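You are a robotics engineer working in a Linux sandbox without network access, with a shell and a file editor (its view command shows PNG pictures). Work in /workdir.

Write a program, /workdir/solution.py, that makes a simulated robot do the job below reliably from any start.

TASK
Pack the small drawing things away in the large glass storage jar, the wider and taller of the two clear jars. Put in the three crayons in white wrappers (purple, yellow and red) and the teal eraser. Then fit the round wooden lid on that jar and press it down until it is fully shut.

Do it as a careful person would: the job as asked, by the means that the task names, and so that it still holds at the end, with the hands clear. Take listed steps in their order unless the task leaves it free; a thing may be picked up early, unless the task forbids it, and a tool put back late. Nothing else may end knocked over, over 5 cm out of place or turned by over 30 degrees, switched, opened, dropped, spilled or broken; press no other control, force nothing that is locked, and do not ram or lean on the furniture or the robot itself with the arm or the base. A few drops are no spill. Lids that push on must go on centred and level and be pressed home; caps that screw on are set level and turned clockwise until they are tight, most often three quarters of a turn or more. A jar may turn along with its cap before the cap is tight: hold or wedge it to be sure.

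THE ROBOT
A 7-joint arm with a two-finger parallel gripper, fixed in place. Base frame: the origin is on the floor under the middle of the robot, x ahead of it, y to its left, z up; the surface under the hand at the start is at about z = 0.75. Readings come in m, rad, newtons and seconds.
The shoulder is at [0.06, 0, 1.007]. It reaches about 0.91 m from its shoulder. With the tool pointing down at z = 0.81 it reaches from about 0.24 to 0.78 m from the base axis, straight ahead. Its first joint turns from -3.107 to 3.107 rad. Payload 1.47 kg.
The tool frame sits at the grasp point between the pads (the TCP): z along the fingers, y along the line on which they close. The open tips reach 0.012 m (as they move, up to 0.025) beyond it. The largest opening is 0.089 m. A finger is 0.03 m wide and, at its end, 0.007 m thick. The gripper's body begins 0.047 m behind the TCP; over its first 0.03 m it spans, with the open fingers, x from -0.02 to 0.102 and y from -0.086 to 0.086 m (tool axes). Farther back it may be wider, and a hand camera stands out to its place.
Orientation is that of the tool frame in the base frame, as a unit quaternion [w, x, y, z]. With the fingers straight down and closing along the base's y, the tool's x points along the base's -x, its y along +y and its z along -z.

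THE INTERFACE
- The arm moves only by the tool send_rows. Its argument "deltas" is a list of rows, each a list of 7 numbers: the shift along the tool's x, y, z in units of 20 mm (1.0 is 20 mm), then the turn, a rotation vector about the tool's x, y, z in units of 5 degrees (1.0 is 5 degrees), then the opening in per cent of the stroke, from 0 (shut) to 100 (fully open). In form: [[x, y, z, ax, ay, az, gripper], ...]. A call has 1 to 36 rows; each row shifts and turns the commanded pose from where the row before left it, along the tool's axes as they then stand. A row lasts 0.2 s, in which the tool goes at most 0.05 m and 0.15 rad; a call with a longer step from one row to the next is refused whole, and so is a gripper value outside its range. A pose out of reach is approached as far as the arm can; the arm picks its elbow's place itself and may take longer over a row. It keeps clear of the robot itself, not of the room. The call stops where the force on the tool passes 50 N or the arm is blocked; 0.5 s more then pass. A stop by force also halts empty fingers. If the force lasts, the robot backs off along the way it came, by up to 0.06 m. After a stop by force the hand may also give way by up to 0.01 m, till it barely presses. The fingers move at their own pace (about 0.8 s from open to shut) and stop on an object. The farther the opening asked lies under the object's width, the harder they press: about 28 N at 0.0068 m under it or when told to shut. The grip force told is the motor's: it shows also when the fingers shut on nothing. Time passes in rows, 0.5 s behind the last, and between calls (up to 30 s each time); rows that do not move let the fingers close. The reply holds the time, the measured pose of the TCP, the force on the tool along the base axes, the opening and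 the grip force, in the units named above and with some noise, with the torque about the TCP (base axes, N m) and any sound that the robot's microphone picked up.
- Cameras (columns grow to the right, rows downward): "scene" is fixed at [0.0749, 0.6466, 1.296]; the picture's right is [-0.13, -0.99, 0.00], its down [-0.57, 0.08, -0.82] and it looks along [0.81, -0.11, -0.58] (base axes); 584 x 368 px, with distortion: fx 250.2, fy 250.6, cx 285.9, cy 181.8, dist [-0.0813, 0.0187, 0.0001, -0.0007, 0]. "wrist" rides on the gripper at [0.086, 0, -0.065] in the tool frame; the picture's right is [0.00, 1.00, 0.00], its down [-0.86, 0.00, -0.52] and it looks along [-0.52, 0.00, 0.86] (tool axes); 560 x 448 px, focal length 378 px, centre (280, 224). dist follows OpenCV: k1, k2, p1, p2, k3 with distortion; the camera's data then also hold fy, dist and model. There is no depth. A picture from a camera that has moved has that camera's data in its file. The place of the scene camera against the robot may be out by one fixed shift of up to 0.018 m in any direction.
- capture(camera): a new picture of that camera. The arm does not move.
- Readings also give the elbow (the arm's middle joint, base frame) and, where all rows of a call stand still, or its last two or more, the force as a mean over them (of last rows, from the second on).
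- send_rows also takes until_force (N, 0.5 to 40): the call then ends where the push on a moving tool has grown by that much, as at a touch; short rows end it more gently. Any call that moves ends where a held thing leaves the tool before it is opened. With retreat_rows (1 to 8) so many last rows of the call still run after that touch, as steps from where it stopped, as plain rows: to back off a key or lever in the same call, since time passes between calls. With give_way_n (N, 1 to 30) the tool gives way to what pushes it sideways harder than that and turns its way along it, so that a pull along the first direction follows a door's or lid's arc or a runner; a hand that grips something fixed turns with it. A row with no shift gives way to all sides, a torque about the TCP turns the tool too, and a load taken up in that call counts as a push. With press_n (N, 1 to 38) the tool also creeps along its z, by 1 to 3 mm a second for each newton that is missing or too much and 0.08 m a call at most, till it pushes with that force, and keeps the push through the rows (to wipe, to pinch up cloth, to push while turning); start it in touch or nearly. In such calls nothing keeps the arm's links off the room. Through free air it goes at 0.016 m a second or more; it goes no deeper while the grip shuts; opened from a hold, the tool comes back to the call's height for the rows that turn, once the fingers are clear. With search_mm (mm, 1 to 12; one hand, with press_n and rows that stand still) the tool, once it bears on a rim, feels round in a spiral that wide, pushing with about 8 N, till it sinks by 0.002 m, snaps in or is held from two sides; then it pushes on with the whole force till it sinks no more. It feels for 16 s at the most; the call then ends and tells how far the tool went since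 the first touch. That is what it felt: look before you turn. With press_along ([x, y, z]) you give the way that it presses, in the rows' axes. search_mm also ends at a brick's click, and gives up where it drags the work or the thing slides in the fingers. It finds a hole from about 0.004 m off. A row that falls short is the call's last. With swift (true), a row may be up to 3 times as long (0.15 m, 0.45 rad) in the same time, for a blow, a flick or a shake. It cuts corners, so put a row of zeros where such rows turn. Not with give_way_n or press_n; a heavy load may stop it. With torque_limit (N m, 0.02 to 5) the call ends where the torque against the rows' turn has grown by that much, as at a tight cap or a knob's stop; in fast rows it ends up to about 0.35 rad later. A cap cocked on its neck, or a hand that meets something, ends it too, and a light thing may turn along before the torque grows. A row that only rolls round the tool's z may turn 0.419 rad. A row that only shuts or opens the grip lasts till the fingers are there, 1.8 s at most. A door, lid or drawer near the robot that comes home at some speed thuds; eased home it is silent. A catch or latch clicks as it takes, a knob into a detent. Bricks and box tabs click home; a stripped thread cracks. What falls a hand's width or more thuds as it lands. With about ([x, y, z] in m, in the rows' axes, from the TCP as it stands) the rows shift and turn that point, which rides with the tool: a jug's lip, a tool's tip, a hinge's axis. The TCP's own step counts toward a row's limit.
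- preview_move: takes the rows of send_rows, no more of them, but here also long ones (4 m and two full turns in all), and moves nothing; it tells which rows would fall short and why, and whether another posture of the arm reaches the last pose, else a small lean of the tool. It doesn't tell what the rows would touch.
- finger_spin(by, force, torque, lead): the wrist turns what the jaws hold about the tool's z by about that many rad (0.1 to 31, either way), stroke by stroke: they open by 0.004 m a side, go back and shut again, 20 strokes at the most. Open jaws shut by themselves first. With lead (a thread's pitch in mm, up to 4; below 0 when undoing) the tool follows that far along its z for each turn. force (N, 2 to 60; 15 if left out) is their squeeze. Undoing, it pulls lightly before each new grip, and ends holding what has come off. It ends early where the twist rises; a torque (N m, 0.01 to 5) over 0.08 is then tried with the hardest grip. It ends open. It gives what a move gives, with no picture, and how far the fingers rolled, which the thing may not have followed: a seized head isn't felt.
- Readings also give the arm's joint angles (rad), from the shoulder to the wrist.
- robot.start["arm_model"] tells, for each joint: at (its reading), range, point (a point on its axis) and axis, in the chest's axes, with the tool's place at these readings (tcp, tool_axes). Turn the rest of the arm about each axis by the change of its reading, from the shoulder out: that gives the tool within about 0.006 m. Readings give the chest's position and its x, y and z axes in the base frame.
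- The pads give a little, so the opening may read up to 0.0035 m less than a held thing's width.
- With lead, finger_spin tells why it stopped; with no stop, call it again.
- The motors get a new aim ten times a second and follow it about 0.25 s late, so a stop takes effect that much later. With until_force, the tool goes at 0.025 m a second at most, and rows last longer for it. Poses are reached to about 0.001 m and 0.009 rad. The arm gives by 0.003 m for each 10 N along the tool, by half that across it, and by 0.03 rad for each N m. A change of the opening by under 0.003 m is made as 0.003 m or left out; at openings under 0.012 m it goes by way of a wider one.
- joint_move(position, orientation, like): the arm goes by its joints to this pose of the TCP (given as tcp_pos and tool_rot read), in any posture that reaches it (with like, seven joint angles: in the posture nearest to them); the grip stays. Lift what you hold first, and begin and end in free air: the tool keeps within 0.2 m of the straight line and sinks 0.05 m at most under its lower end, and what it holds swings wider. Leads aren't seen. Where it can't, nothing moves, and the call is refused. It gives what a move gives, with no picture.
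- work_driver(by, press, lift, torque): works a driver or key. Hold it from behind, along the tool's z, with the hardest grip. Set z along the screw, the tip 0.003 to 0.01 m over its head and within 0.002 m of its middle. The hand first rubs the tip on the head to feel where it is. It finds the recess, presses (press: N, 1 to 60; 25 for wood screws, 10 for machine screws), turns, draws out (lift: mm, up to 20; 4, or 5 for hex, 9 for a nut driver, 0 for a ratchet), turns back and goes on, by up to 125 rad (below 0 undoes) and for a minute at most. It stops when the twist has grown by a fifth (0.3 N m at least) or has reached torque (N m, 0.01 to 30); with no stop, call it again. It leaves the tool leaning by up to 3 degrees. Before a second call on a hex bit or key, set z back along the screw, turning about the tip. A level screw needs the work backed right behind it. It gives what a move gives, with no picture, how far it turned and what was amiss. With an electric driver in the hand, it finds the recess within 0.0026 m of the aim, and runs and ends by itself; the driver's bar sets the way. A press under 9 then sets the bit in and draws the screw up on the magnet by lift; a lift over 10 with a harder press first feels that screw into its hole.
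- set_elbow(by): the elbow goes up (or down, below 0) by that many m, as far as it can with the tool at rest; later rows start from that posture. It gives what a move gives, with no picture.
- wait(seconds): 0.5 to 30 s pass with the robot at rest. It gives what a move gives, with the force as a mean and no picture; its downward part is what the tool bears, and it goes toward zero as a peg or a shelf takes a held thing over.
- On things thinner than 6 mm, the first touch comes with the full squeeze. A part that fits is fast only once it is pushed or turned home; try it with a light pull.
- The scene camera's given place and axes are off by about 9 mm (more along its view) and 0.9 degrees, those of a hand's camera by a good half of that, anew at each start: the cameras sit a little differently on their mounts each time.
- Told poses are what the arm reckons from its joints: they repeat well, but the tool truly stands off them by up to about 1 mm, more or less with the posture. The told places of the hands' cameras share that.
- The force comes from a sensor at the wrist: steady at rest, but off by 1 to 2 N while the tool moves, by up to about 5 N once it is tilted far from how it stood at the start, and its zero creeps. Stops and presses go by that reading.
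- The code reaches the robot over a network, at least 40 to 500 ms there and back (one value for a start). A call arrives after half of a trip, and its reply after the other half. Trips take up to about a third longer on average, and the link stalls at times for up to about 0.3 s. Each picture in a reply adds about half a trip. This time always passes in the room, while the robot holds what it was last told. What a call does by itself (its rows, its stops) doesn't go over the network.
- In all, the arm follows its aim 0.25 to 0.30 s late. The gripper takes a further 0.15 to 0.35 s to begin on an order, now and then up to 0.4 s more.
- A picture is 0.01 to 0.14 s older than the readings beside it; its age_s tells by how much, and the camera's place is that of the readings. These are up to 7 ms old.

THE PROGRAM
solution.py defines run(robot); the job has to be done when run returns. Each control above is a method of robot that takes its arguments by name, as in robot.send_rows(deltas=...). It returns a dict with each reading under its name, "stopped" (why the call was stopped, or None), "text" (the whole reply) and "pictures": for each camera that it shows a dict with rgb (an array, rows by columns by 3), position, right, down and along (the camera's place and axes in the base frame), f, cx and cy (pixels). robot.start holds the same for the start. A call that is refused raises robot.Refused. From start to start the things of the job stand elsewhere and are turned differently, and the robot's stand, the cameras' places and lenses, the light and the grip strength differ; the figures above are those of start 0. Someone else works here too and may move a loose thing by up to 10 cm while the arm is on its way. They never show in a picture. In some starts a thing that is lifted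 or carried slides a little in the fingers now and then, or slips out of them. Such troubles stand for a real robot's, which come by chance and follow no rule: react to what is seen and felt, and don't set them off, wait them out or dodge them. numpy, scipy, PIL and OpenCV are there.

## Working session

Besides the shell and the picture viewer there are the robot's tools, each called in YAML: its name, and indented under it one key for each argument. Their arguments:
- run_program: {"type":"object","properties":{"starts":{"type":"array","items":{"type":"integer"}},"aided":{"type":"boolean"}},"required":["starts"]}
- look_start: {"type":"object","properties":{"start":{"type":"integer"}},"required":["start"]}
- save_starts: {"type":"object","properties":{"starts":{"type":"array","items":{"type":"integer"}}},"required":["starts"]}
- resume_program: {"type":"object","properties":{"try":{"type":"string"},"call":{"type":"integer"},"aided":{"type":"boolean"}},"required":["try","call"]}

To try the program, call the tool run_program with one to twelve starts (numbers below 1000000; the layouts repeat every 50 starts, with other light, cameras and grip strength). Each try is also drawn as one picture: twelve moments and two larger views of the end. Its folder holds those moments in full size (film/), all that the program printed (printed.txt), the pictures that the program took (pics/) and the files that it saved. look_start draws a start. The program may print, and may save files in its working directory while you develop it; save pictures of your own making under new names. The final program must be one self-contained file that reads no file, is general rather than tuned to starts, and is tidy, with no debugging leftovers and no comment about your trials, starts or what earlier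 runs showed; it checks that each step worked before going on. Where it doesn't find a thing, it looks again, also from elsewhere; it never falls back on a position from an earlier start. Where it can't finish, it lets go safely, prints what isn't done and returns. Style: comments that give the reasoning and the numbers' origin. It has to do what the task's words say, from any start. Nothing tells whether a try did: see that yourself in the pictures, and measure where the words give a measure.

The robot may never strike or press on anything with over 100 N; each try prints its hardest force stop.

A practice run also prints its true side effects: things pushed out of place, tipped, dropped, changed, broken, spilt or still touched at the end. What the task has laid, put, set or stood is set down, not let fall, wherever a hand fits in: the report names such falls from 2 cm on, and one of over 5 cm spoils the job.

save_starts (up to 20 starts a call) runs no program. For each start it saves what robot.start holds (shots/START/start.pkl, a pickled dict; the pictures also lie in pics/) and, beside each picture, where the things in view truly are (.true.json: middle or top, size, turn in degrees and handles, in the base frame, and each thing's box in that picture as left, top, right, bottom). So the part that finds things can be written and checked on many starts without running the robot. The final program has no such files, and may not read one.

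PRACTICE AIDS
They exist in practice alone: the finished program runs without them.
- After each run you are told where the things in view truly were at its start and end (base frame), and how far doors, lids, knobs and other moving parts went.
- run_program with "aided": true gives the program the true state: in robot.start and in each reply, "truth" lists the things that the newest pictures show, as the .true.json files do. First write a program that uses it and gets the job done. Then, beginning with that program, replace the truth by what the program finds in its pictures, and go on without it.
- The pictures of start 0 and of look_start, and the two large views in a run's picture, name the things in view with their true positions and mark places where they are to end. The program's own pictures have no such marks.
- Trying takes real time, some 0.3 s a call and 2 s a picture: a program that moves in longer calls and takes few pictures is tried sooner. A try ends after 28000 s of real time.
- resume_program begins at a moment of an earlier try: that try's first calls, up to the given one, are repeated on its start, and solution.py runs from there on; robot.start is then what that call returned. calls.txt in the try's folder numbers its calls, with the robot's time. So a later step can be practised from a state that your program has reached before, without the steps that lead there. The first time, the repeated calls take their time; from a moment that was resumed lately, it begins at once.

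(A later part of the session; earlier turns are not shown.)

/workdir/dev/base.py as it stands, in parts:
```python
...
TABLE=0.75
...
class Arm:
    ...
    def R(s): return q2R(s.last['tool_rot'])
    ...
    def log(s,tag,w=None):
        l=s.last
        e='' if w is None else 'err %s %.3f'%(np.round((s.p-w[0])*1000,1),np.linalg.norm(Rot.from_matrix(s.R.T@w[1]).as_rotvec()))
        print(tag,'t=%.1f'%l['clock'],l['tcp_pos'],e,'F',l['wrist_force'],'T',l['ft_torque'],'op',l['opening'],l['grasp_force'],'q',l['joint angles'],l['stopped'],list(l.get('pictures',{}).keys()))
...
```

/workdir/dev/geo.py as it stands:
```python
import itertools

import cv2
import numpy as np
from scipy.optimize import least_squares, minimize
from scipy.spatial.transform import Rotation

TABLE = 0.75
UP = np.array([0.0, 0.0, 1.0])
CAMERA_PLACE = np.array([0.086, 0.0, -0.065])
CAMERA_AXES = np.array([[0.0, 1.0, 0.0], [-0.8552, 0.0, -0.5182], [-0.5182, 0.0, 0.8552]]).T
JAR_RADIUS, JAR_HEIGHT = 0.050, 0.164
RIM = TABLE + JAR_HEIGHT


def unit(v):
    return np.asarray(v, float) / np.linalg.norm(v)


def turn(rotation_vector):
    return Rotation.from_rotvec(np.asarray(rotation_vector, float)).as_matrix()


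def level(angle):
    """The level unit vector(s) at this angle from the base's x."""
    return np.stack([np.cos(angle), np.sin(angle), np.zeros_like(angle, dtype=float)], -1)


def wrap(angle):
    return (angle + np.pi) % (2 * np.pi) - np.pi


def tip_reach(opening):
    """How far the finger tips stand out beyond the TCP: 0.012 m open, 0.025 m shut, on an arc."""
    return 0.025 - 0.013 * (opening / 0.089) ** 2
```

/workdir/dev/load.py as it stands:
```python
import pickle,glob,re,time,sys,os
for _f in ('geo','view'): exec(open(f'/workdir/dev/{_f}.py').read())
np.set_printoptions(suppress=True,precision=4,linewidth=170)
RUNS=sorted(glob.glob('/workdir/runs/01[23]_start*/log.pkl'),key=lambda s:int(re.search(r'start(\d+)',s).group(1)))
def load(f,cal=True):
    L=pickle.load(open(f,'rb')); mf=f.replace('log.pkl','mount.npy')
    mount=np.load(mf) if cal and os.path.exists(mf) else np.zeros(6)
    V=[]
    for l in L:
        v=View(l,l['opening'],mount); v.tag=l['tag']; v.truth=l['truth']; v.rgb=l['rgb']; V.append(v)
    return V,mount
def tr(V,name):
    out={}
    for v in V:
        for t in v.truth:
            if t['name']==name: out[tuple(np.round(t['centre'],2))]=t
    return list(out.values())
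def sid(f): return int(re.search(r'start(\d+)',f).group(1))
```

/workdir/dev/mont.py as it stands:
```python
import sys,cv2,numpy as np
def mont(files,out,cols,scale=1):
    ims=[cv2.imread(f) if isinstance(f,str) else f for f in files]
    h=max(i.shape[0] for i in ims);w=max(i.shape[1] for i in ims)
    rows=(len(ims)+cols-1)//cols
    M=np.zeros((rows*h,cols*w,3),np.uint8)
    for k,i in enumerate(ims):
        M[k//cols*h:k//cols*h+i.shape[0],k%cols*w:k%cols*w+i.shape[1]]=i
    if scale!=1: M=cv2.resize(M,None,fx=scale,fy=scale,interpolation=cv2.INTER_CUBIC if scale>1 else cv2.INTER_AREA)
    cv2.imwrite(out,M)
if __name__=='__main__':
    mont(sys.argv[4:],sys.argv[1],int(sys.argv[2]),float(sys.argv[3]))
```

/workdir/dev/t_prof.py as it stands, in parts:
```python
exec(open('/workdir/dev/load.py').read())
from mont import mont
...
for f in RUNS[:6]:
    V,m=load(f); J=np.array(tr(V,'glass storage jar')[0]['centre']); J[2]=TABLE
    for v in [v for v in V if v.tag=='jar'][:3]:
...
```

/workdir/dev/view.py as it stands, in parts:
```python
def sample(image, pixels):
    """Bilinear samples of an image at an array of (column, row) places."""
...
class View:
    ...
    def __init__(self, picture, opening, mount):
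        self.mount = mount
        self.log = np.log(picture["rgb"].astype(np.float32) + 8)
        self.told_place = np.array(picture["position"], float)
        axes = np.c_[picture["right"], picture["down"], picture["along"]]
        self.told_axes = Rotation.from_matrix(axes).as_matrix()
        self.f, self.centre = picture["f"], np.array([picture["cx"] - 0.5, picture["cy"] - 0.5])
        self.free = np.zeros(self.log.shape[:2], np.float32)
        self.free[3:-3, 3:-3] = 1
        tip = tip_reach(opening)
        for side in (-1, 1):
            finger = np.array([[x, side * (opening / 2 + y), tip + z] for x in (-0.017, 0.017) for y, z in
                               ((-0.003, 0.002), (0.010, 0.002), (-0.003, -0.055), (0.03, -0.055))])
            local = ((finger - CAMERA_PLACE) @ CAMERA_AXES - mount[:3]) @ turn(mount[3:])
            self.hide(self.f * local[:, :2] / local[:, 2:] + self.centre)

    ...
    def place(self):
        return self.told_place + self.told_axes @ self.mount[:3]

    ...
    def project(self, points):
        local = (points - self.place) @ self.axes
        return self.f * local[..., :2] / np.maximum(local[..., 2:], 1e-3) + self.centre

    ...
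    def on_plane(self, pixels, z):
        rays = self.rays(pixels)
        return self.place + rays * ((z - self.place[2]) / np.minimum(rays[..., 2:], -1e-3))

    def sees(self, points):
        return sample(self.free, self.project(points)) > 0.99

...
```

View /workdir/v/a.png

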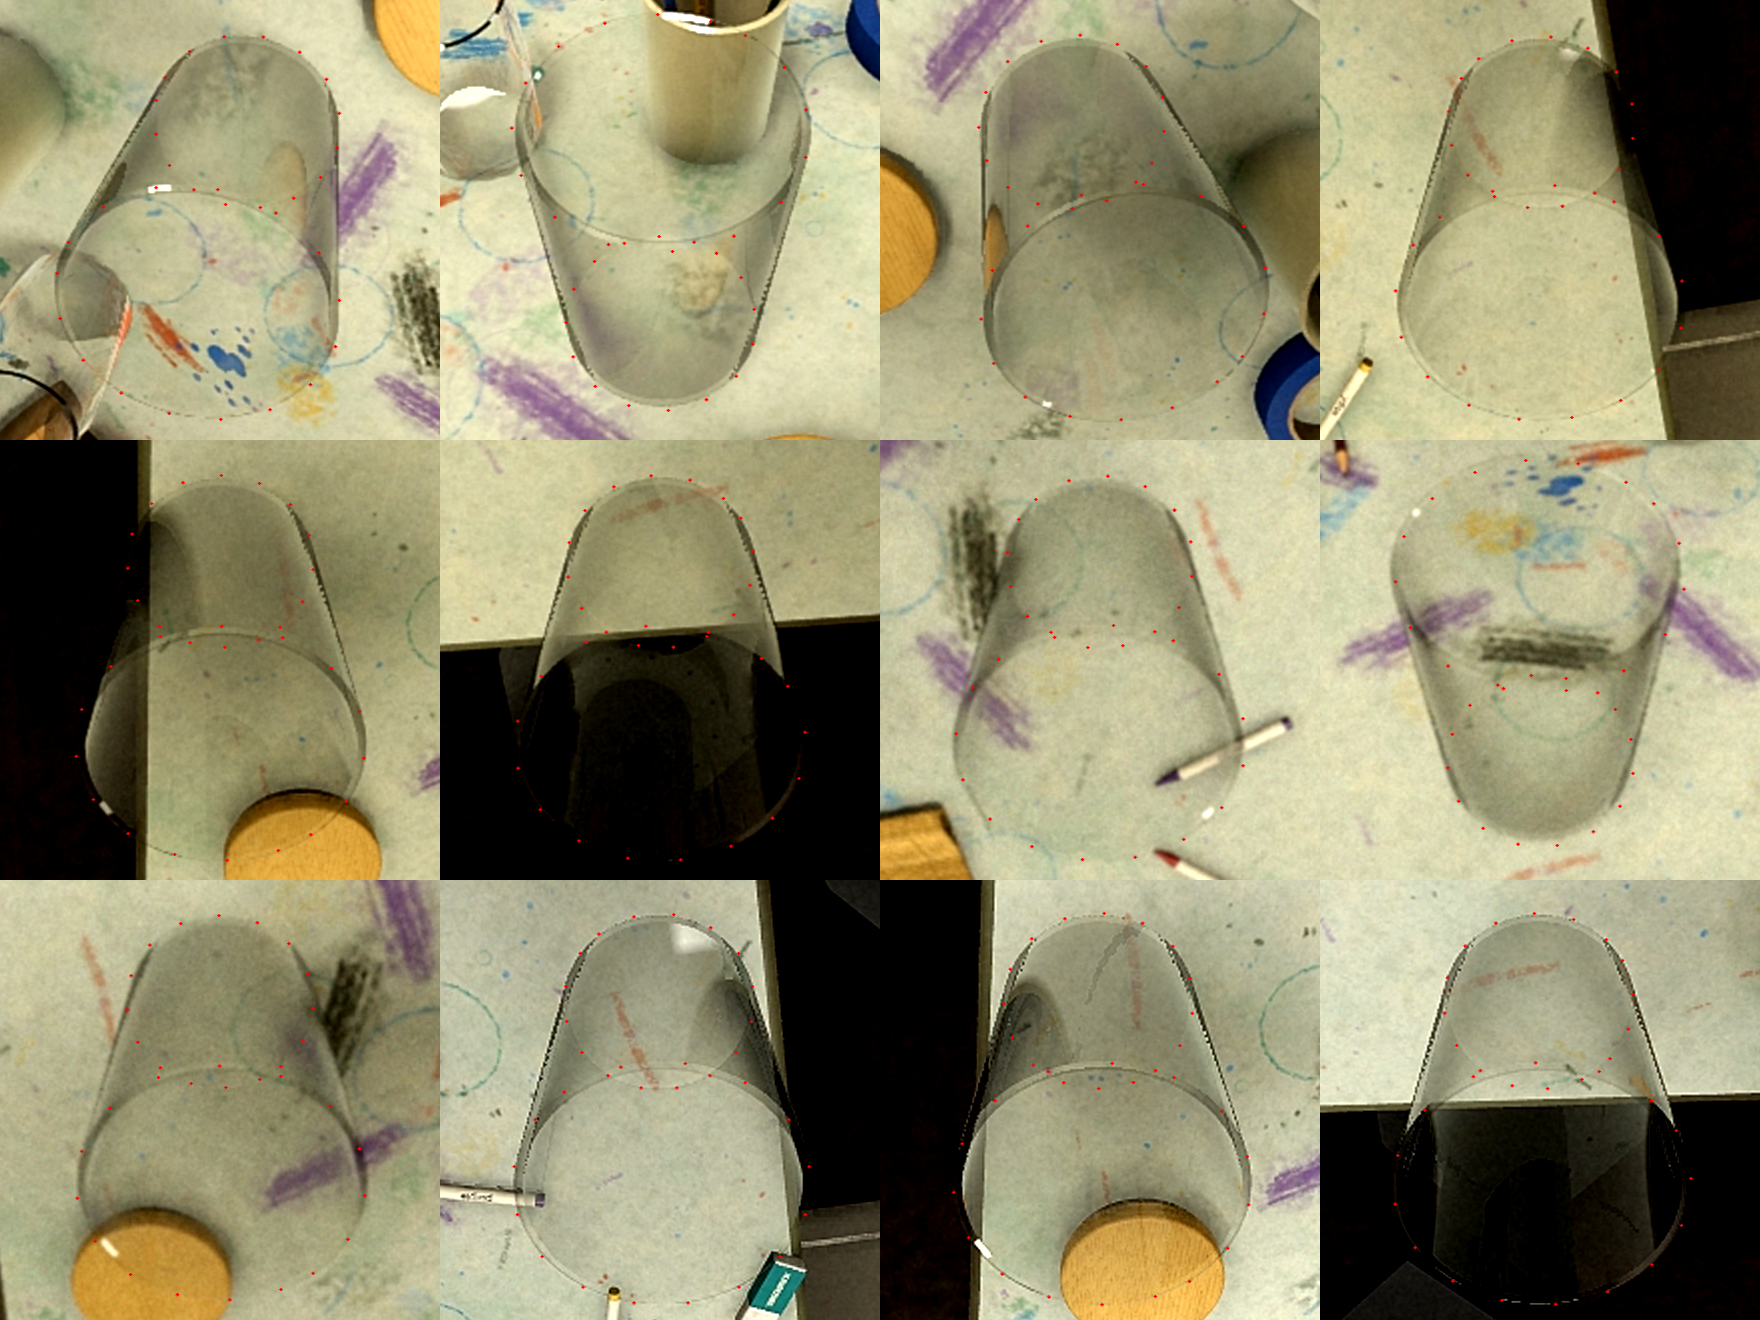

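```bash
cd /workdir && cat > dev/jar.py <<'EOF'
def jar_outline(view, centres, n, radius=JAR_RADIUS):
    """Points on the outline of a jar standing at each of `centres`, in four parts of n points: its two
    sides, the near arc of its foot and the near arc of its rim. Also gives the points a little to
    the brighter side of each: less glass lies in the way outside the jar and through its mouth."""
    towards = view.place[:2] - centres[:, :2]
    bearing = np.arctan2(towards[:, 1], towards[:, 0])[:, None]
    graze = np.arccos(np.clip(radius / np.linalg.norm(towards, axis=1), 0, 0.9))[:, None]
    sweep, flat = np.linspace(-1, 1, n), np.zeros(n)
    angle = bearing + graze * np.r_[flat - 1, flat + 1, 0.8 * sweep, 0.8 * sweep]
    height = JAR_HEIGHT * np.r_[0.52 + 0.42 * sweep, 0.52 + 0.42 * sweep, flat + 0.001, flat + 1]
    out = level(angle)
    points = centres[:, None] + radius * out + height[:, None] * UP
    along = np.where(np.arange(4 * n)[:, None] < 2 * n, UP, np.cross(UP, out))
    brighter = out * np.r_[np.ones(3 * n), -np.ones(n)][:, None]
    pixels = view.project(points)
    tangent = view.project(points + 0.001 * along) - pixels
    normal = tangent[..., ::-1] * [1, -1] / (np.linalg.norm(tangent, axis=-1, keepdims=True) + 1e-9)
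    normal *= np.sign(np.sum(normal * (view.project(points + 0.001 * brighter) - pixels), -1, keepdims=True))
    return pixels, normal


def edge_field(view, blur):
    grey = cv2.GaussianBlur(view.log.mean(-1), (0, 0), blur)
    lit = cv2.erode(grey, np.ones((5, 5))) > np.percentile(grey, 75) - 1.2
    return np.dstack([cv2.Sobel(grey, cv2.CV_32F, 1, 0) / 8, cv2.Sobel(grey, cv2.CV_32F, 0, 1) / 8, view.free * lit])


def outline_votes(view, field, centres, n, floor=0.008, radius=JAR_RADIUS):
    pixels, normal = jar_outline(view, centres, n, radius)
    seen = sample(field, pixels)
    slope, weight = seen[..., :2], seen[..., 2]
    across = np.sum(slope * normal, -1)
    agreement = across ** 3 / (np.sum(slope ** 2, -1) + floor ** 2) ** 1.5
    return (agreement * weight).reshape(-1, 4, n).mean(-1), weight.reshape(-1, 4, n).mean(-1)
EOF
cat > dev/t_jar.py <<'EOF'
exec(open('/workdir/dev/load.py').read()); exec(open('/workdir/dev/jar.py').read())
from mont import mont
ims=[]
x,y=np.meshgrid(np.arange(0.0,0.9,0.004),np.arange(-0.1,0.9,0.004)); C=np.stack([x,y,0*x+TABLE],-1).reshape(-1,3)
ok=(np.hypot(C[:,0],C[:,1])<0.9)&(np.hypot(C[:,0],C[:,1])>0.3)
for f in RUNS:
    V,m=load(f); J=np.array(tr(V,'glass storage jar')[0]['centre']); J[2]=TABLE
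    t=time.time(); S=0;W=0
    for v in V[:4]:
        s,w=outline_votes(v,edge_field(v,1.8),C[ok],10); S=S+s; W=W+w
    sc=np.zeros(len(C)); sc[ok]=S.sum(1)/np.sqrt(W.sum(1)+2)
    b=sc.argmax(); d=np.linalg.norm(C-J,axis=1); far=np.where(d>0.03,sc,0)
    k=np.flatnonzero(ok).searchsorted(b)
    print(sid(f),'%.1fs'%(time.time()-t),'err',np.round((C[b]-J)[:2]*1e3),'%.2f next %.2f'%(sc[b],far.max()),'at',np.round(d[far.argmax()],2),'parts',np.round(S[k]/W[k],2),np.round(W[k],1))
EOF
PYTHONPATH=$PYTHONPATH:dev python3 dev/t_jar.py
```

```text
0 2.2s err [ 1. -2.] 1.72 next 0.97 at 0.03 parts [ 0.79  0.97  0.8  -0.4 ] [2.7 2.3 3.  2. ]
1 2.0s err [ 0. -3.] 1.70 next 1.01 at 0.21 parts [0.55 0.75 0.61 0.31] [2.1 2.8 3.3 2.6]
2 2.1s err [0. 2.] 2.04 next 1.02 at 0.33 parts [0.8  0.72 0.84 0.03] [3.  2.8 3.8 2.7]
3 1.9s err [-2. -3.] 1.76 next 1.01 at 0.48 parts [0.31 0.71 0.71 0.48] [2.  3.  3.5 2.1]
4 1.9s err [2. 2.] 2.09 next 1.10 at 0.52 parts [ 0.91  0.9   0.89 -0.15] [3.  3.  3.3 3. ]
5 2.0s err [2. 0.] 1.68 next 1.02 at 0.37 parts [0.81 0.7  0.55 0.3 ] [1.8 2.5 3.6 2.3]
7 2.0s err [0. 1.] 2.26 next 1.00 at 0.23 parts [0.96 0.94 0.73 0.2 ] [2.7 2.7 3.7 2.5]
8 1.9s err [-3. -1.] 2.02 next 1.05 at 0.37 parts [0.85 0.84 0.69 0.02] [3.3 3.  3.6 3.3]
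9 1.9s err [-2.  2.] 1.80 next 1.08 at 0.6 parts [0.87 0.91 0.32 0.25] [3.  2.5 3.5 2.8]
10 2.0s err [3. 1.] 2.12 next 1.13 at 0.31 parts [0.93 0.73 0.61 0.14] [3.2 3.9 3.8 3.9]
11 2.1s err [0. 1.] 1.97 next 1.38 at 0.2 parts [ 0.93  0.92  0.83 -0.21] [3. 3. 3. 3.]
12 1.9s err [0. 0.] 1.98 next 1.18 at 0.16 parts [ 0.74  0.93  0.88 -0.2 ] [3.  3.  3.6 3. ]
13 2.0s err [ 1. -1.] 1.42 next 1.17 at 0.25 parts [ 0.79  0.79  0.34 -0.17] [2.5 2.7 3.9 1.9]
```

```bash
cd /workdir && cat > dev/t_prof2.py <<'EOF'
exec(open('/workdir/dev/load.py').read()); exec(open('/workdir/dev/jar.py').read())
off=np.arange(-8,6.1,1.0)
P={}
for f in RUNS:
    V,m=load(f); J=np.array(tr(V,'glass storage jar')[0]['centre']); J[2]=TABLE
    for v in V:
        if v.tag!='jar' or np.linalg.norm(v.place[:2]-J[:2])<0.12: continue
        px,n=jar_outline(v,J[None],30)
        g=sample(v.log.mean(-1),px[0][:,None]+n[0][:,None]*off[:,None])
        ok=g.min(1)>np.percentile(v.log.mean(-1),75)-1.5
        for k in range(4):
            s=slice(30*k,30*k+30)
            if ok[s].sum()>10: P.setdefault(k,[]).append(np.median(g[s][ok[s]]-g[s][ok[s]][:,-1:],0))
print(off)
for k in range(4): print(k,np.round(np.median(P[k],0)*100).astype(int),'\n ',np.round(np.std(P[k],0)*100).astype(int))
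EOF
PYTHONPATH=$PYTHONPATH:dev python3 dev/t_prof2.py
```

```text
[-8. -7. -6. -5. -4. -3. -2. -1.  0.  1.  2.  3.  4.  5.  6.]
0 [-24 -23 -21 -20 -19 -17 -24 -27 -14  -1   0   0   0   0   0] 
  [16 16 17 17 17 17 17 18 20 14  9  6  3  1  0]
1 [-30 -29 -28 -26 -23 -20 -22 -29 -20   0   0   0   0   0   0] 
  [14 13 12 12 11 10 15 20 22 16  8  4  2  1  0]
2 [-18 -18 -18 -16 -14 -11 -11  -7  -2  -1  -1  -1   0   0   0] 
  [6 6 6 6 5 6 7 6 3 2 1 1 1 0 0]
3 [-5 -6 -6 -6 -7 -8 -8 -9 -8 -8 -8 -9 -6 -1  0] 
  [14 14 14 14 14 11  9  9  7  5  5  5  5  3  0]
```

```bash
cd /workdir && python3 - <<'EOF'
s=open('dev/jar.py').read()
s=s.replace("points = centres[:, None] + radius * out + height[:, None] * UP","inset = np.r_[flat, flat, flat + 0.001, flat + 0.0028]\n    points = centres[:, None] + (radius - inset)[:, None] * out + height[:, None] * UP")
s+='''

def refine_jar(views, centre):
    for blur, floor in ((2.0, 0.008), (1.0, 0.03)):
        fields = [edge_field(view, blur) for view in views]

        def misfit(shift):
            place = (centre + np.r_[shift, 0] / 1000)[None]
            votes = sum(outline_votes(view, field, place, 40, floor)[0][0] for view, field in zip(views, fields))
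            return -votes @ [1, 1, 0.5, 0.5]

        best = minimize(misfit, [0, 0], method="Nelder-Mead", options={"initial_simplex": [[0, 0], [2, 0], [0, 2]], "xatol": 0.03, "fatol": 1})
        centre = centre + np.r_[best.x, 0] / 1000
    return centre, -best.fun/len(views)
'''
open('dev/jar.py','w').write(s)
s=open('dev/t_jar.py').read()
s+='''    R=[v for v in V if v.tag=='jar']
    r=[refine_jar(q,C[b]) for q in (V[1:4],R,R[:2],R[1:3],R[:1],R[1:2],R[2:3],R[3:])]
    print('      ',*[np.round((a-J)[:2]*1e3,1) for a,_ in r],np.round([a for _,a in r],1))
'''
open('dev/t_jar.py','w').write(s)
EOF
PYTHONPATH=$PYTHONPATH:dev python3 dev/t_jar.py
```

```text
0 2.3s err [ 1. -2.] 2.06 next 0.87 at 0.34 parts [0.79 0.97 0.84 0.14] [2.7 2.3 3.  2. ]
       [ 1.1 -0.3] [ 0.9 -0.3] [ 0.7 -0.5] [ 1.3 -0.3] [ 0.5 -0.3] [ 1.2 -0.5] [1.2 0.2] [ 0.8 -0.5] [1.1 2.1 2.2 1.8 2.2 2.2 1.4 2.7]
1 2.1s err [0. 1.] 1.99 next 1.07 at 0.09 parts [0.8  0.81 0.68 0.34] [2.1 2.7 3.4 2.8]Traceback (most recent call last):
  File "/workdir/dev/t_jar.py", line 16, in <module>
    r=[refine_jar(q,C[b]) for q in (V[1:4],R,R[:2],R[1:3],R[:1],R[1:2],R[2:3],R[3:])]
       ~~~~~~~~~~^^^^^^^^
  File "<string>", line 47, in refine_jar
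    res = _minimize_neldermead(fun, x0, args, callback, bounds=bounds,
                               **options)
    fsim[k] = func(sim[k])
              ~~~~^^^^^^^^
    fx = function(np.copy(x), *(wrapper_args + args))
  File "<string>", line 45, in misfit
TypeError: unsupported operand type(s) for @: 'int' and 'list'
```

```bash
cd /workdir && sed -i 's/R\[2:3\],R\[3:\])/R[2:3],R[-1:])/' dev/t_jar.py && PYTHONPATH=$PYTHONPATH:dev python3 dev/t_jar.py
```

```text
0 2.2s err [ 1. -2.] 2.06 next 0.87 at 0.34 parts [0.79 0.97 0.84 0.14] [2.7 2.3 3.  2. ]
       [ 1.1 -0.3] [ 0.9 -0.3] [ 0.7 -0.5] [ 1.3 -0.3] [ 0.5 -0.3] [ 1.2 -0.5] [1.2 0.2] [ 0.8 -0.5] [1.1 2.1 2.2 1.8 2.2 2.2 1.4 2.7]
1 2.2s err [0. 1.] 1.99 next 1.07 at 0.09 parts [0.8  0.81 0.68 0.34] [2.1 2.7 3.4 2.8]
       [ 1.  -0.8] [0.3 0.5] [0.2 0.7] [0.8 0.6] [-0.3  0.1] [1.  0.4] [0.5 0.6] [0.5 0.6] [0.8 1.1 1.  1.1 1.2 0.9 1.2 1.2]
2 2.2s err [0. 2.] 2.39 next 1.02 at 0.33 parts [0.8  0.72 0.87 0.49] [3.  2.8 3.8 2.7]
       [0.5 2.1] [0.5 1.7] [0.5 1.8] [-0.3  1.8] [1.2 0.8] [0.4 2.3] [-2.8  5.4] [1.1 2. ] [1.  1.4 1.5 1.2 1.5 1.8 0.7 1.9]
3 2.1s err [2. 1.] 2.09 next 1.08 at 0.48 parts [0.76 0.92 0.79 0.14] [2.2 3.  3.5 2.1]
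       [0.4 0.4] [0.3 0.5] [0.3 0.5] [0.3 0.8] [ 0.3 -0.1] [0.1 0.9] [0.5 0.9] [0.5 0.9] [1.6 1.7 1.7 1.6 2.  1.6 1.7 1.7]
4 2.2s err [2. 2.] 2.61 next 1.42 at 0.41 parts [0.91 0.9  0.88 0.5 ] [3.  3.  3.3 3. ]
       [1.  1.7] [1.  1.6] [1.  1.4] [0.9 1.8] [1.  1.2] [1.4 1.9] [-0.8  2.5] [1.3 1.8] [1.6 1.8 2.1 1.7 2.1 2.2 1.5 1.9]
5 2.2s err [2. 0.] 1.82 next 0.99 at 0.42 parts [0.81 0.7  0.52 0.54] [1.8 2.5 3.6 2.5]
       [0.6 0. ] [0.5 0.4] [0.4 0.5] [0.6 0.4] [0.3 0.4] [0.5 0.6] [0.6 0.2] [0.6 0.2] [0.7 1.6 1.6 1.3 2.2 1.  1.6 1.6]
7 2.2s err [0. 1.] 2.53 next 1.02 at 0.23 parts [0.96 0.94 0.73 0.6 ] [2.7 2.7 3.7 2.5]
       [-0.3 -0.2] [ 0.1 -0.6] [ 0.  -0.6] [-0.  -0.7] [ 0.  -0.5] [ 0.  -0.7] [-0.  -0.7] [-0.  -0.7] [1.4 2.1 2.1 2.1 2.2 2.1 2.1 2.1]
8 2.1s err [-3. -1.] 2.28 next 1.05 at 0.37 parts [0.85 0.84 0.69 0.32] [3.3 3.  3.6 3.3]
       [-2.2  0.3] [-1.5  0.6] [-1.7  0.6] [-1.7  0.7] [-1.5  0.5] [-1.9  0.5] [-1.5  0.7] [-1.3  0.4] [1.5 2.  2.1 1.8 2.2 2.1 1.5 2.2]
9 2.1s err [-2.  2.] 1.87 next 1.08 at 0.6 parts [0.87 0.91 0.2  0.51] [3.  2.5 3.5 2.7]
       [-0.3  0.6] [-0.4  0.5] [-0.9  0.7] [-0.5  0.5] [-0.6  0.8] [-2.7  1.1] [-0.3  0.4] [-0.3  0.4] [1.2 1.8 1.8 1.7 2.1 1.7 1.9 1.9]
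10 2.1s err [3. 1.] 2.40 next 1.15 at 0.31 parts [0.93 0.73 0.59 0.46] [3.2 3.9 3.8 3.9]
       [ 1.  -0.3] [0.7 0.2] [0.7 0.1] [0.8 0.2] [0.6 0.2] [0.8 0.1] [9.5 0.5] [ 0.8 -0.1] [1.5 1.7 1.9 1.1 2.  1.9 0.7 2.6]
11 2.0s err [0. 1.] 2.46 next 1.48 at 0.2 parts [0.93 0.92 0.84 0.38] [3. 3. 3. 3.]
       [ 0.1 -0.1] [ 0.1 -0. ] [ 0.  -0.1] [0.1 0.1] [ 0.2 -0.4] [0.  0.1] [0.2 0.1] [ 0.  -0.2] [1.5 2.  2.2 1.9 2.1 2.2 1.6 2.1]
12 2.0s err [0. 0.] 2.62 next 1.10 at 0.16 parts [0.74 0.93 0.9  0.6 ] [3.  3.  3.5 3. ]
       [-0.8  0.1] [-0.7 -0.4] [-0.8 -0.5] [-0.7 -0.4] [-0.6 -0.5] [-0.8 -0.5] [-0.7 -0.2] [-0.6 -0.3] [1.5 2.1 2.2 1.8 2.3 2.  1.7 2.2]
13 2.0s err [ 1. -1.] 1.98 next 1.08 at 0.25 parts [0.79 0.79 0.4  0.76] [2.5 2.7 3.9 1.9]
       [ 0.6 -0.3] [ 0.1 -0.5] [ 0.4 -0.6] [ 0.  -0.5] [ 0.3 -0.7] [ 0.6 -0.4] [-4.4  5.2] [ 0.2 -0.3] [1.5 1.8 2.1 1.5 2.1 2.2 0.6 2.4]
```

```bash
cd /workdir && cat > dev/t_it.py <<'EOF'
exec(open('/workdir/dev/load.py').read())
from mont import mont
ims=[];E=[]
for f in RUNS:
    V,m=load(f); row=[]
    for t in tr(V,'crayon')+[t for t in tr(V,'eraser')][:1]:
        c=np.array(t['centre']); d=level(np.radians(t['yaw'])); n=np.cross(UP,d)
        x,y=np.meshgrid(np.arange(-55,55,.5)/1e3,np.arange(-15,15,.5)/1e3); G=c+x[...,None]*d+y[...,None]*n
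        if t['name']=='eraser': G=G+[0,0,0.006]
        vs=[v for v in V[1:] if v.sees(G[::10,::10]).all()]
        vs=[v for v in vs if v.tag=='survey'][:1]+sorted(vs,key=lambda v:np.linalg.norm(v.place-c))[:1]
        for v in (vs+vs)[:2]:
            g=sample(v.log,v.project(G)); bg=np.median(np.r_[g[:10],g[-10:]].reshape(-1,3),0)
            row.append(np.clip(np.exp(g-bg)**1.5*150,0,255).astype(np.uint8)[...,::-1])
    ims+=(row+[row[0]*0]*8)[:8]
mont(ims,'v/a.png',8)
EOF
PYTHONPATH=$PYTHONPATH:dev python3 dev/t_it.py
```

```text
(no output)
```

View /workdir/v/a.png

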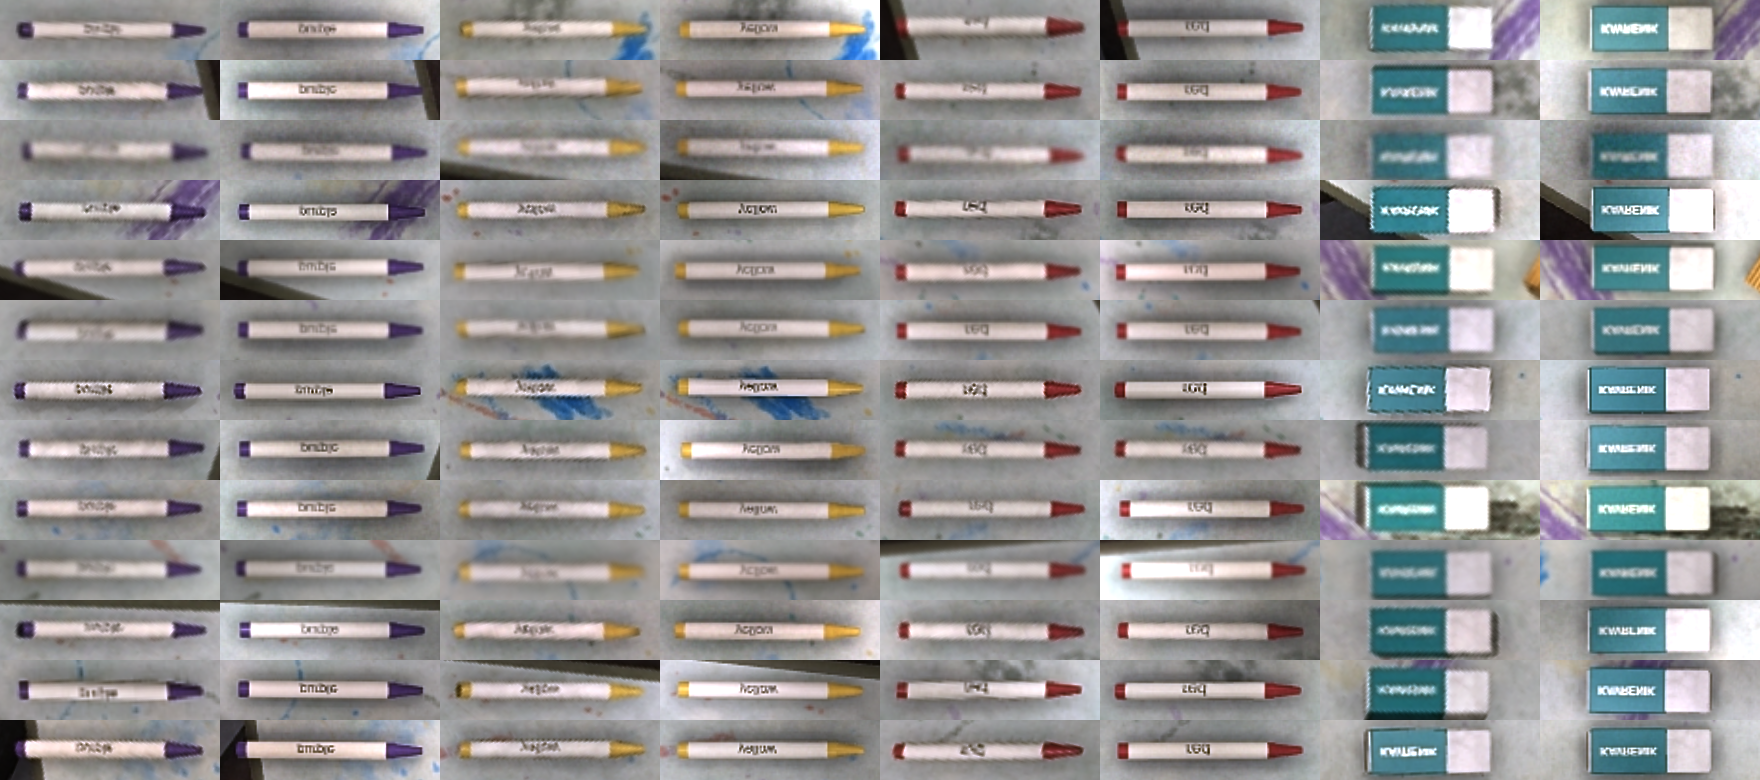

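```bash
cd /workdir && cat > dev/t_col.py <<'EOF'
exec(open('/workdir/dev/load.py').read())
def opp(g): return np.stack([g.mean(-1),g[...,0]-g[...,1],g[...,2]-g[...,1]],-1)
D={}
for f in RUNS:
    V,m=load(f); tabs=[]
    for v in V:
        o=opp(cv2.GaussianBlur(v.log,(0,0),2)[::4,::4].reshape(-1,3)); o=o[o[:,0]>np.percentile(o[:,0],75)-0.5]; tabs.append(np.median(o,0))
    tabs=np.array(tabs); tab=np.median(tabs[:4],0); print(sid(f),np.round(tab,2),np.round(tabs.std(0),3),np.round(np.abs(tabs-tab).max(0),2))
    for i,t in enumerate(tr(V,'crayon')+tr(V,'eraser')[:1]+tr(V,'lid')):
        c=np.array(t['centre']); d=level(np.radians(t['yaw'])); n=np.cross(UP,d)
        for v,tb in zip(V[1:],tabs[1:]):
            if not v.sees(np.array([c+.05*d,c-.05*d])).all(): continue
            def S(xs,ys=(0,),z=0): return np.median(opp(sample(v.log,v.project(np.array([c+x/1e3*d+y/1e3*n+[0,0,z] for x in xs for y in ys])))),0)-[tb[0],*tab[1:]]
            if t['name']=='crayon':
                tip=S((31,34,37),z=.001); k='purple' if tip[2]>0.15 else 'red' if tip[1]>0.5 else 'yellow'
                w=S((-36,-30,-24,12,18,24),z=.002)
                for key,val in ((k,tip),(k+' butt',S((-43.5,),z=.002)),('wrap',w)): D.setdefault(key,[]).append(val)
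                for y in (5,6,8): D.setdefault('ridge%d'%y,[]).append(np.minimum(w-S((-36,-30,-24,12,18,24),(y,)),w-S((-36,-30,-24,12,18,24),(-y,))))
            elif t['name']=='eraser':
                D.setdefault('teal',[]).append(S((-25,-15,-5,2),(-7,7),.006)); D.setdefault('ewhite',[]).append(S((12,20,27),(-7,0,7),.006))
            else: D.setdefault('wood',[]).append(S((-30,0,30),(-30,0,30),.012))
for k,a in D.items(): print('%-12s'%k,len(a),*[np.round(np.percentile(a,p,axis=0),2) for p in (0,3,50,97,100)])
EOF
PYTHONPATH=$PYTHONPATH:dev python3 dev/t_col.py
```

```text
0 [ 5.09  0.01 -0.15] [0.068 0.001 0.005] [0.2  0.   0.01]
1 [ 5.08  0.02 -0.19] [0.07  0.001 0.005] [0.19 0.   0.01]
2 [ 5.07  0.01 -0.15] [0.061 0.002 0.004] [0.12 0.   0.01]
3 [ 5.15 -0.   -0.11] [0.068 0.001 0.002] [0.13 0.   0.01]
4 [ 5.    0.01 -0.15] [0.059 0.001 0.004] [0.12 0.   0.01]
5 [ 5.11 -0.   -0.16] [0.06  0.001 0.002] [0.13 0.   0.  ]
7 [ 5.05  0.04 -0.17] [0.037 0.002 0.004] [0.09 0.   0.01]
8 [ 5.05 -0.02 -0.13] [0.071 0.001 0.005] [0.12 0.   0.01]
9 [ 5.09  0.05 -0.17] [0.047 0.001 0.003] [0.1  0.   0.01]
10 [ 5.15  0.02 -0.16] [0.078 0.002 0.002] [0.14 0.   0.01]
11 [ 5.1  -0.01 -0.14] [0.056 0.001 0.002] [0.14 0.   0.  ]
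12 [ 5.03  0.06 -0.18] [0.05  0.001 0.003] [0.11 0.   0.01]
13 [ 4.95  0.05 -0.23] [0.073 0.002 0.007] [0.16 0.01 0.01]
purple       78 [-0.94  0.13  0.24] [-0.86  0.13  0.27] [-0.53  0.21  0.41] [-0.27  0.26  0.49] [-0.17  0.28  0.54]
purple butt  78 [-0.93  0.05  0.09] [-0.86  0.06  0.13] [-0.48  0.18  0.34] [-0.13  0.26  0.46] [0.03 0.34 0.49]
wrap         197 [-0.26  0.02 -0.06] [-0.1   0.03 -0.04] [ 0.22  0.04 -0.01] [0.37 0.06 0.02] [0.45 0.07 0.02]
ridge5       197 [-0.13 -0.03 -0.07] [-0.01 -0.01 -0.03] [0.32 0.01 0.01] [0.48 0.03 0.04] [0.53 0.05 0.05]
ridge6       197 [-0.09 -0.01 -0.06] [ 0.12 -0.   -0.05] [0.34 0.03 0.  ] [0.48 0.05 0.02] [0.51 0.08 0.04]
ridge8       197 [ 0.07 -0.   -0.08] [ 0.21  0.01 -0.07] [ 0.3   0.04 -0.01] [0.41 0.07 0.01] [0.49 0.08 0.03]
yellow       68 [-0.8   0.06 -0.6 ] [-0.47  0.12 -0.6 ] [-0.19  0.15 -0.51] [ 0.05  0.33 -0.02] [0.16 0.46 0.02]
yellow butt  68 [-0.9   0.06 -0.6 ] [-0.64  0.08 -0.57] [-0.11  0.13 -0.41] [ 0.24  0.37 -0.05] [ 0.35  0.56 -0.  ]
red          51 [-1.1   0.5  -0.12] [-1.01  0.55 -0.06] [-0.61  0.69 -0.01] [-0.37  0.8   0.04] [-0.27  0.83  0.09]
red butt     51 [-0.97  0.11 -0.11] [-0.87  0.26 -0.1 ] [-0.53  0.6  -0.02] [-0.11  0.79  0.06] [0.31 0.83 0.07]
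teal         79 [-0.85 -0.8   0.03] [-0.79 -0.75  0.04] [-0.44 -0.58  0.06] [-0.27 -0.35  0.08] [-0.08 -0.26  0.08]
ewhite       79 [-0.11  0.02 -0.01] [-0.06  0.02 -0.  ] [0.18 0.03 0.03] [0.34 0.04 0.04] [0.36 0.04 0.04]
wood         56 [-0.5   0.18 -0.44] [-0.3   0.18 -0.43] [-0.18  0.2  -0.38] [ 0.02  0.21 -0.32] [ 0.04  0.23 -0.3 ]
```

```bash
cd /workdir && python3 - <<'EOF'
s=open('dev/view.py').read()
s=s.replace('''        self.told_place = np.array''','''        red, green, blue = np.moveaxis(cv2.GaussianBlur(self.log, (0, 0), 0.7), -1, 0)
        tone = np.dstack([(red + green + blue) / 3, red - green, blue - green])
        self.tone = tone - np.median(tone[tone[..., 0] > np.percentile(tone[..., 0], 75) - 0.5], 0)
        self.told_place = np.array''')
s=s.replace('''    def sees(self, points):''','''    def likeness(self, colour):
        """For each pixel, 0 to 1: how fully it shows this colour."""
        wanted = np.array(COLOURS[colour], np.float32)
        share = self.tone[..., 1:] @ wanted / (wanted @ wanted)
        stray = np.abs(self.tone[..., 1:] @ (wanted[::-1] * np.float32([1, -1]))) / (wanted @ wanted)
        lit = np.clip((self.tone[..., 0] + 1.7) / 0.4, 0, 1)
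        return np.clip(share, 0, 1) * np.exp(-(stray / 0.35) ** 2) * lit * self.free

    def sees(self, points):''')
open('dev/view.py','w').write(s)
s=open('dev/geo.py').read()
s=s.replace("RIM = ",'COLOURS = {"purple": (0.21, 0.41), "red": (0.69, 0.0), "yellow": (0.15, -0.51), "teal": (-0.58, 0.06), "wood": (0.20, -0.38)}\nRIM = ')
open('dev/geo.py','w').write(s)
EOF
cat > dev/items.py <<'EOF'
def probe(view, image, poses, z, xs, ys):
    """Samples of an image on a grid (xs along, ys across, in mm) laid at each (x, y, yaw) of poses."""
    along = level(poses[:, 2])[:, None, None]
    points = (np.c_[poses[:, :2], np.full(len(poses), z)][:, None, None]
              + along * np.array(xs)[:, None] / 1000 + np.cross(UP, along) * np.array(ys)[:, None, None] / 1000)
    return sample(image, view.project(points))


def crayon_cues(view, paint, poses):
    """A crayon, from -46 to 46 mm: coloured butt to -41, white wrapper to 28 (printed in the middle), coloured point."""
    z = TABLE + 0.005
    tone = probe(view, view.tone, poses, z, (-37, -31, -25, 10, 17, 24), (-2, 0, 2, -6.5, 6.5))
    wrapper = tone[:, :3].mean(1)
    ridge = np.clip((wrapper[:, None, :, 0] - tone[:, 3:, :, 0]) / 0.3, -1, 1.3).mean(2)
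    white = np.exp(-(np.linalg.norm(wrapper[..., 1:] - [0.04, 0], axis=-1) / 0.15) ** 2).mean(1)
    point = probe(view, paint, poses, z, (30.5, 33, 36, 39), (-1, 1)).mean((1, 2))
    butt = probe(view, paint, poses, z, (-44.5, -43), (-1.5, 1.5)).mean((1, 2))
    return np.c_[ridge, white, point / 0.8, 0.35 + butt]


def eraser_cues(view, paint, poses):
    """The eraser, from -31 to 31 mm and 22 mm wide: teal sleeve to 7 (printed along the middle), then bare white rubber."""
    z = TABLE + 0.012
    sleeve = probe(view, paint, poses, z, (-28, -20, -12, -4, 4), (-8, 8, -14, 14)).mean(2)
    ends = probe(view, paint, poses, z, (-35, 11), (-7, 0, 7)).mean(1)
    tone = probe(view, view.tone, poses, z, (11, 19, 27, -26, -12, 3), (-7, 7))
    white = np.exp(-(np.linalg.norm(tone[:, :, :3, 1:] - 0.03, axis=-1) / 0.15) ** 2).mean((1, 2))
    step = np.clip((tone[:, :, :3, 0].mean((1, 2)) - tone[:, :, 3:, 0].mean((1, 2))) / 0.4, -1, 1)
    return np.c_[sleeve[:, :2] / 0.8, 1 - sleeve[:, 2:].mean(1), 1 - ends.mean(1), white, step]


def find_item(view, colour):
    """Where the crayon of this colour, or the teal eraser, lies on the table: (x, y, yaw), and the weakest of its cues."""
    cues, lever = (eraser_cues, -0.012) if colour == "teal" else (crayon_cues, 0.034)
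    paint = view.likeness(colour)

    def merit(poses):
        values = cues(view, paint, poses)
        return values.mean(1) + 0.5 * values.min(1)

    spots = cv2.GaussianBlur(paint, (0, 0), 6 if colour == "teal" else 1.5)
    peaks = np.argwhere((spots > 0.25) & (spots == cv2.dilate(spots, np.ones((3, 3)))))
    peaks = peaks[np.argsort(-spots[tuple(peaks.T)])[:2000]]
    seeds = view.on_plane(peaks[:, ::-1].astype(float), TABLE + 0.008)
    seeds = seeds[np.linalg.norm(seeds[:, :2], axis=1) < 0.92]
    if not len(seeds):
        return None, 0.0
    yaws = np.tile(np.radians(np.arange(0, 360, 4.0)), len(seeds))
    poses = np.c_[(np.repeat(seeds, 90, 0) - lever * level(yaws))[:, :2], yaws]
    rough = merit(poses).reshape(-1, 90)
    steps = np.array(list(itertools.product((-1, 0, 1), repeat=3))) * [0.001, 0.001, 0.03]
    found = []
    for seed in np.argsort(-rough.max(1))[:6]:
        pose = poses[seed * 90 + rough[seed].argmax()]
        for size in (2, 2, 1, 1, 1, 0.5, 0.5, 0.25, 0.25):
            pose = pose + size * steps[merit(pose + size * steps).argmax()]
        found.append(pose)
    best = np.array(found)[merit(np.array(found)).argmax()]
    return best, cues(view, paint, best[None]).min()
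EOF
cat > dev/t_items.py <<'EOF'
exec(open('/workdir/dev/load.py').read()); exec(open('/workdir/dev/items.py').read())
good={};bad={};T0=time.time();n=0
for f in RUNS:
    V,m=load(f)
    cr=[t for t in V[0].truth if t['name']=='crayon']; er=[t for t in V[0].truth if t['name']=='eraser'][:1]
    for col,t in zip(('purple','yellow','red','teal'),cr+er):
        c=np.array(t['centre']); d=level(np.radians(t['yaw']))
        for i,v in enumerate(V):
            p,s=find_item(v,col); n+=1
            vis=v.sees(c+np.linspace(-.046,.046,9)[:,None]*d).all()
            e=(np.r_[p[:2]-c[:2],0] if p is not None else np.ones(3))
            if np.linalg.norm(e)<0.012:
                if vis: good.setdefault((col=='teal',v.tag=='item'),[]).append([s,e@d*1e3,np.cross(d,e)[2]*1e3,np.degrees(wrap(p[2]-np.radians(t['yaw'])))])
                if vis and s<0.5: print('weak',sid(f),i,col,round(s,2))
            else:
                if vis: print('missed',sid(f),i,col,round(s,2))
                bad.setdefault(col,[]).append((round(float(s),2),sid(f),i))
print((time.time()-T0)/n)
for k,a in good.items(): print(k,len(a),*[np.round(np.percentile(a,p,axis=0),2) for p in (0,5,50,95,100)])
for k,a in bad.items(): print(k,sorted(a)[::-1][:5])
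EOF
PYTHONPATH=$PYTHONPATH:dev python3 dev/t_items.py
```

```text
missed 0 8 teal 0.74
missed 0 10 teal 0.92
weak 0 11 teal 0.37
missed 1 4 purple 0.31
missed 1 0 yellow 0.35
missed 1 1 teal 0.9
missed 1 7 teal 0.68
weak 1 10 teal 0.43
weak 2 0 purple 0.45
weak 2 0 red 0.47
missed 2 4 teal 0.54
missed 2 8 teal 0.73
missed 2 9 teal 0.89
missed 2 10 teal 0.56
missed 2 11 teal 0.8
weak 3 4 purple 0.24
missed 3 8 teal 0.7
missed 3 10 teal 0.53
missed 4 0 teal 0.49
missed 4 6 teal 0.7
missed 4 11 teal 0.5
weak 7 5 purple 0.19
missed 7 5 teal 0.71
missed 7 6 teal 0.82
missed 7 9 teal 0.65
missed 7 10 teal 0.51
missed 8 9 teal 0.89
weak 8 10 teal 0.45
weak 9 4 red 0.25
missed 9 10 teal 0.56
missed 10 4 yellow 0.4
missed 10 9 teal 0.65
missed 10 10 teal 0.92
missed 11 11 teal 0.5
missed 12 6 teal 0.66
missed 12 8 teal 0.73
missed 12 11 teal 0.42
missed 13 6 teal 0.92
missed 13 9 teal 0.65
0.03911473096152882
(False, False) 135 [   0.19   -9.79   -7.06 -180.  ] [ 0.57 -3.72 -1.72 -0.71] [ 0.86 -0.14 -0.26  0.13] [1.   2.18 1.42 1.03] [  1.     4.36   3.27 179.99]
(False, True) 88 [ 0.74 -2.16 -1.61 -0.71] [ 0.84 -1.62 -1.33 -0.57] [ 0.96  0.13 -0.24  0.14] [1.   1.9  0.95 0.72] [1.   2.65 1.99 1.  ]
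(True, False) 49 [  0.52  -3.27  -6.71 -75.85] [  0.54  -0.47  -3.77 -16.59] [ 0.84  0.84 -0.8  -0.43] [0.98 2.4  2.2  4.41] [ 0.99  4.05  3.17 15.3 ]
(True, True) 14 [   0.37   -6.06   -8.9  -105.02] [  0.41  -4.04  -8.8  -93.3 ] [ 0.78  0.09  1.36 -2.37] [ 0.95  2.45  6.02 78.25] [ 0.96  2.91  6.07 80.85]
purple [(0.44, 8, 4), (0.43, 13, 3), (0.43, 0, 3), (0.4, 12, 3), (0.4, 1, 3)]
yellow [(0.62, 3, 6), (0.6, 3, 2), (0.59, 3, 3), (0.58, 11, 5), (0.57, 8, 6)]
red [(0.54, 13, 6), (0.43, 11, 5), (0.4, 8, 2), (0.4, 4, 11), (0.39, 10, 7)]
teal [(0.92, 13, 6), (0.92, 10, 10), (0.92, 1, 4), (0.92, 0, 10), (0.9, 1, 1)]
```

```bash
cd /workdir && python3 - <<'EOF'
s=open('dev/items.py').read()
s=s.replace('''    spots = cv2.GaussianBlur(paint, (0, 0), 6 if colour == "teal" else 1.5)
    peaks = np.argwhere((spots > 0.25) & (spots == cv2.dilate(spots, np.ones((3, 3)))))
    peaks = peaks[np.argsort(-spots[tuple(peaks.T)])[:2000]]
    seeds = view.on_plane(peaks[:, ::-1].astype(float), TABLE + 0.008)
    seeds = seeds[np.linalg.norm(seeds[:, :2], axis=1) < 0.92]
''','''    width = (0.006 if colour == "teal" else 0.0015) * view.f / (view.place[2] - TABLE)
    spots = cv2.GaussianBlur(paint, (0, 0), width) - cv2.GaussianBlur(paint, (0, 0), 3 * width)
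    seeds = view.on_plane(np.argwhere(spots > 0.12)[:, ::-1].astype(float), TABLE + 0.008)
    strength = spots[spots > 0.12]
    order = np.argsort(-strength)
    cell = np.round(seeds[order, :2] / 0.0025) @ [1, 10000]
    seeds = seeds[order[np.sort(np.unique(cell, return_index=True)[1])]]
    seeds = seeds[np.linalg.norm(seeds[:, :2], axis=1) < 0.92][:500]
''')
s=s.replace("np.argsort(-rough.max(1))[:6]","np.argsort(-rough.max(1))[:12]")
s=s.replace('''    return np.c_[ridge, white, point / 0.8, 0.35 + butt]''','''    beside = probe(view, paint, poses, z, (33, 38, 43), (-6.5, 6.5)).mean(1 + 1).min(1)
    return np.c_[ridge, white, point / 0.8, 0.35 + butt, 1.2 - beside]''')
open('dev/items.py','w').write(s)
s=open('dev/t_items.py').read()
s=s.replace("good={};","from mont import mont\nims=[];good={};")
s=s.replace("                bad.setdefault","""                if s>0.48 or vis and p is not None:
                    q=v.project(np.r_[p[:2],TABLE]); im=v.rgb[...,::-1].copy()
                    for e in (-.046,.046): cv2.circle(im,tuple(v.project(np.r_[p[:2],TABLE+.005]+e*level(p[2])).astype(int)),6,(0,0,255) if e>0 else (255,0,0),1)
                    im=cv2.getRectSubPix(im,(200,200),tuple(map(float,q))); cv2.putText(im,'%d %d %s %.2f'%(sid(f),i,col,s),(2,14),0,0.5,(255,255,255)); ims.append(im)
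                bad.setdefault""")
s+="mont(ims[:32],'v/a.png',8)\n"
open('dev/t_items.py','w').write(s)
EOF
PYTHONPATH=$PYTHONPATH:dev python3 dev/t_items.py
```

```text
weak 2 0 purple 0.45
weak 2 0 red 0.47
missed 2 4 teal 0.76
weak 10 4 yellow 0.37
missed 10 4 teal 0.73
0.10878461084248107
(False, False) 138 [   0.37   -9.52   -4.14 -180.  ] [ 0.58 -3.27 -1.67 -0.71] [ 0.86 -0.16 -0.28  0.14] [1.   2.24 1.45 0.85] [  1.     4.28   3.29 178.99]
(False, True) 88 [ 0.75 -2.48 -1.63 -0.71] [ 0.85 -1.66 -1.31 -0.52] [ 0.96  0.1  -0.26  0.14] [1.   1.89 1.19 0.72] [1.   2.61 2.09 1.58]
(True, False) 55 [ 0.53 -0.28 -3.58 -5.01] [ 0.54 -0.19 -2.65 -3.05] [ 0.88  1.06 -0.46  0.15] [0.99 2.53 2.34 4.07] [1.   4.2  3.25 6.43]
(True, True) 34 [ 0.59 -0.12 -1.5  -5.83] [ 0.73  0.17 -1.19 -2.15] [ 0.95  1.37 -0.02 -0.14] [1.   2.61 3.12 1.62] [1.   2.81 3.31 1.87]
purple [(0.43, 13, 3), (0.43, 0, 3), (0.39, 13, 7), (0.38, 3, 3), (0.37, 13, 9)]
yellow [(0.62, 3, 6), (0.57, 11, 5), (0.57, 8, 6), (0.53, 8, 5), (0.52, 9, 10)]
red [(0.55, 13, 6), (0.43, 12, 0), (0.42, 13, 5), (0.42, 4, 11), (0.41, 11, 5)]
teal [(0.76, 2, 4), (0.73, 10, 4), (0.66, 3, 2), (0.35, 11, 6), (0.27, 3, 9)]
```

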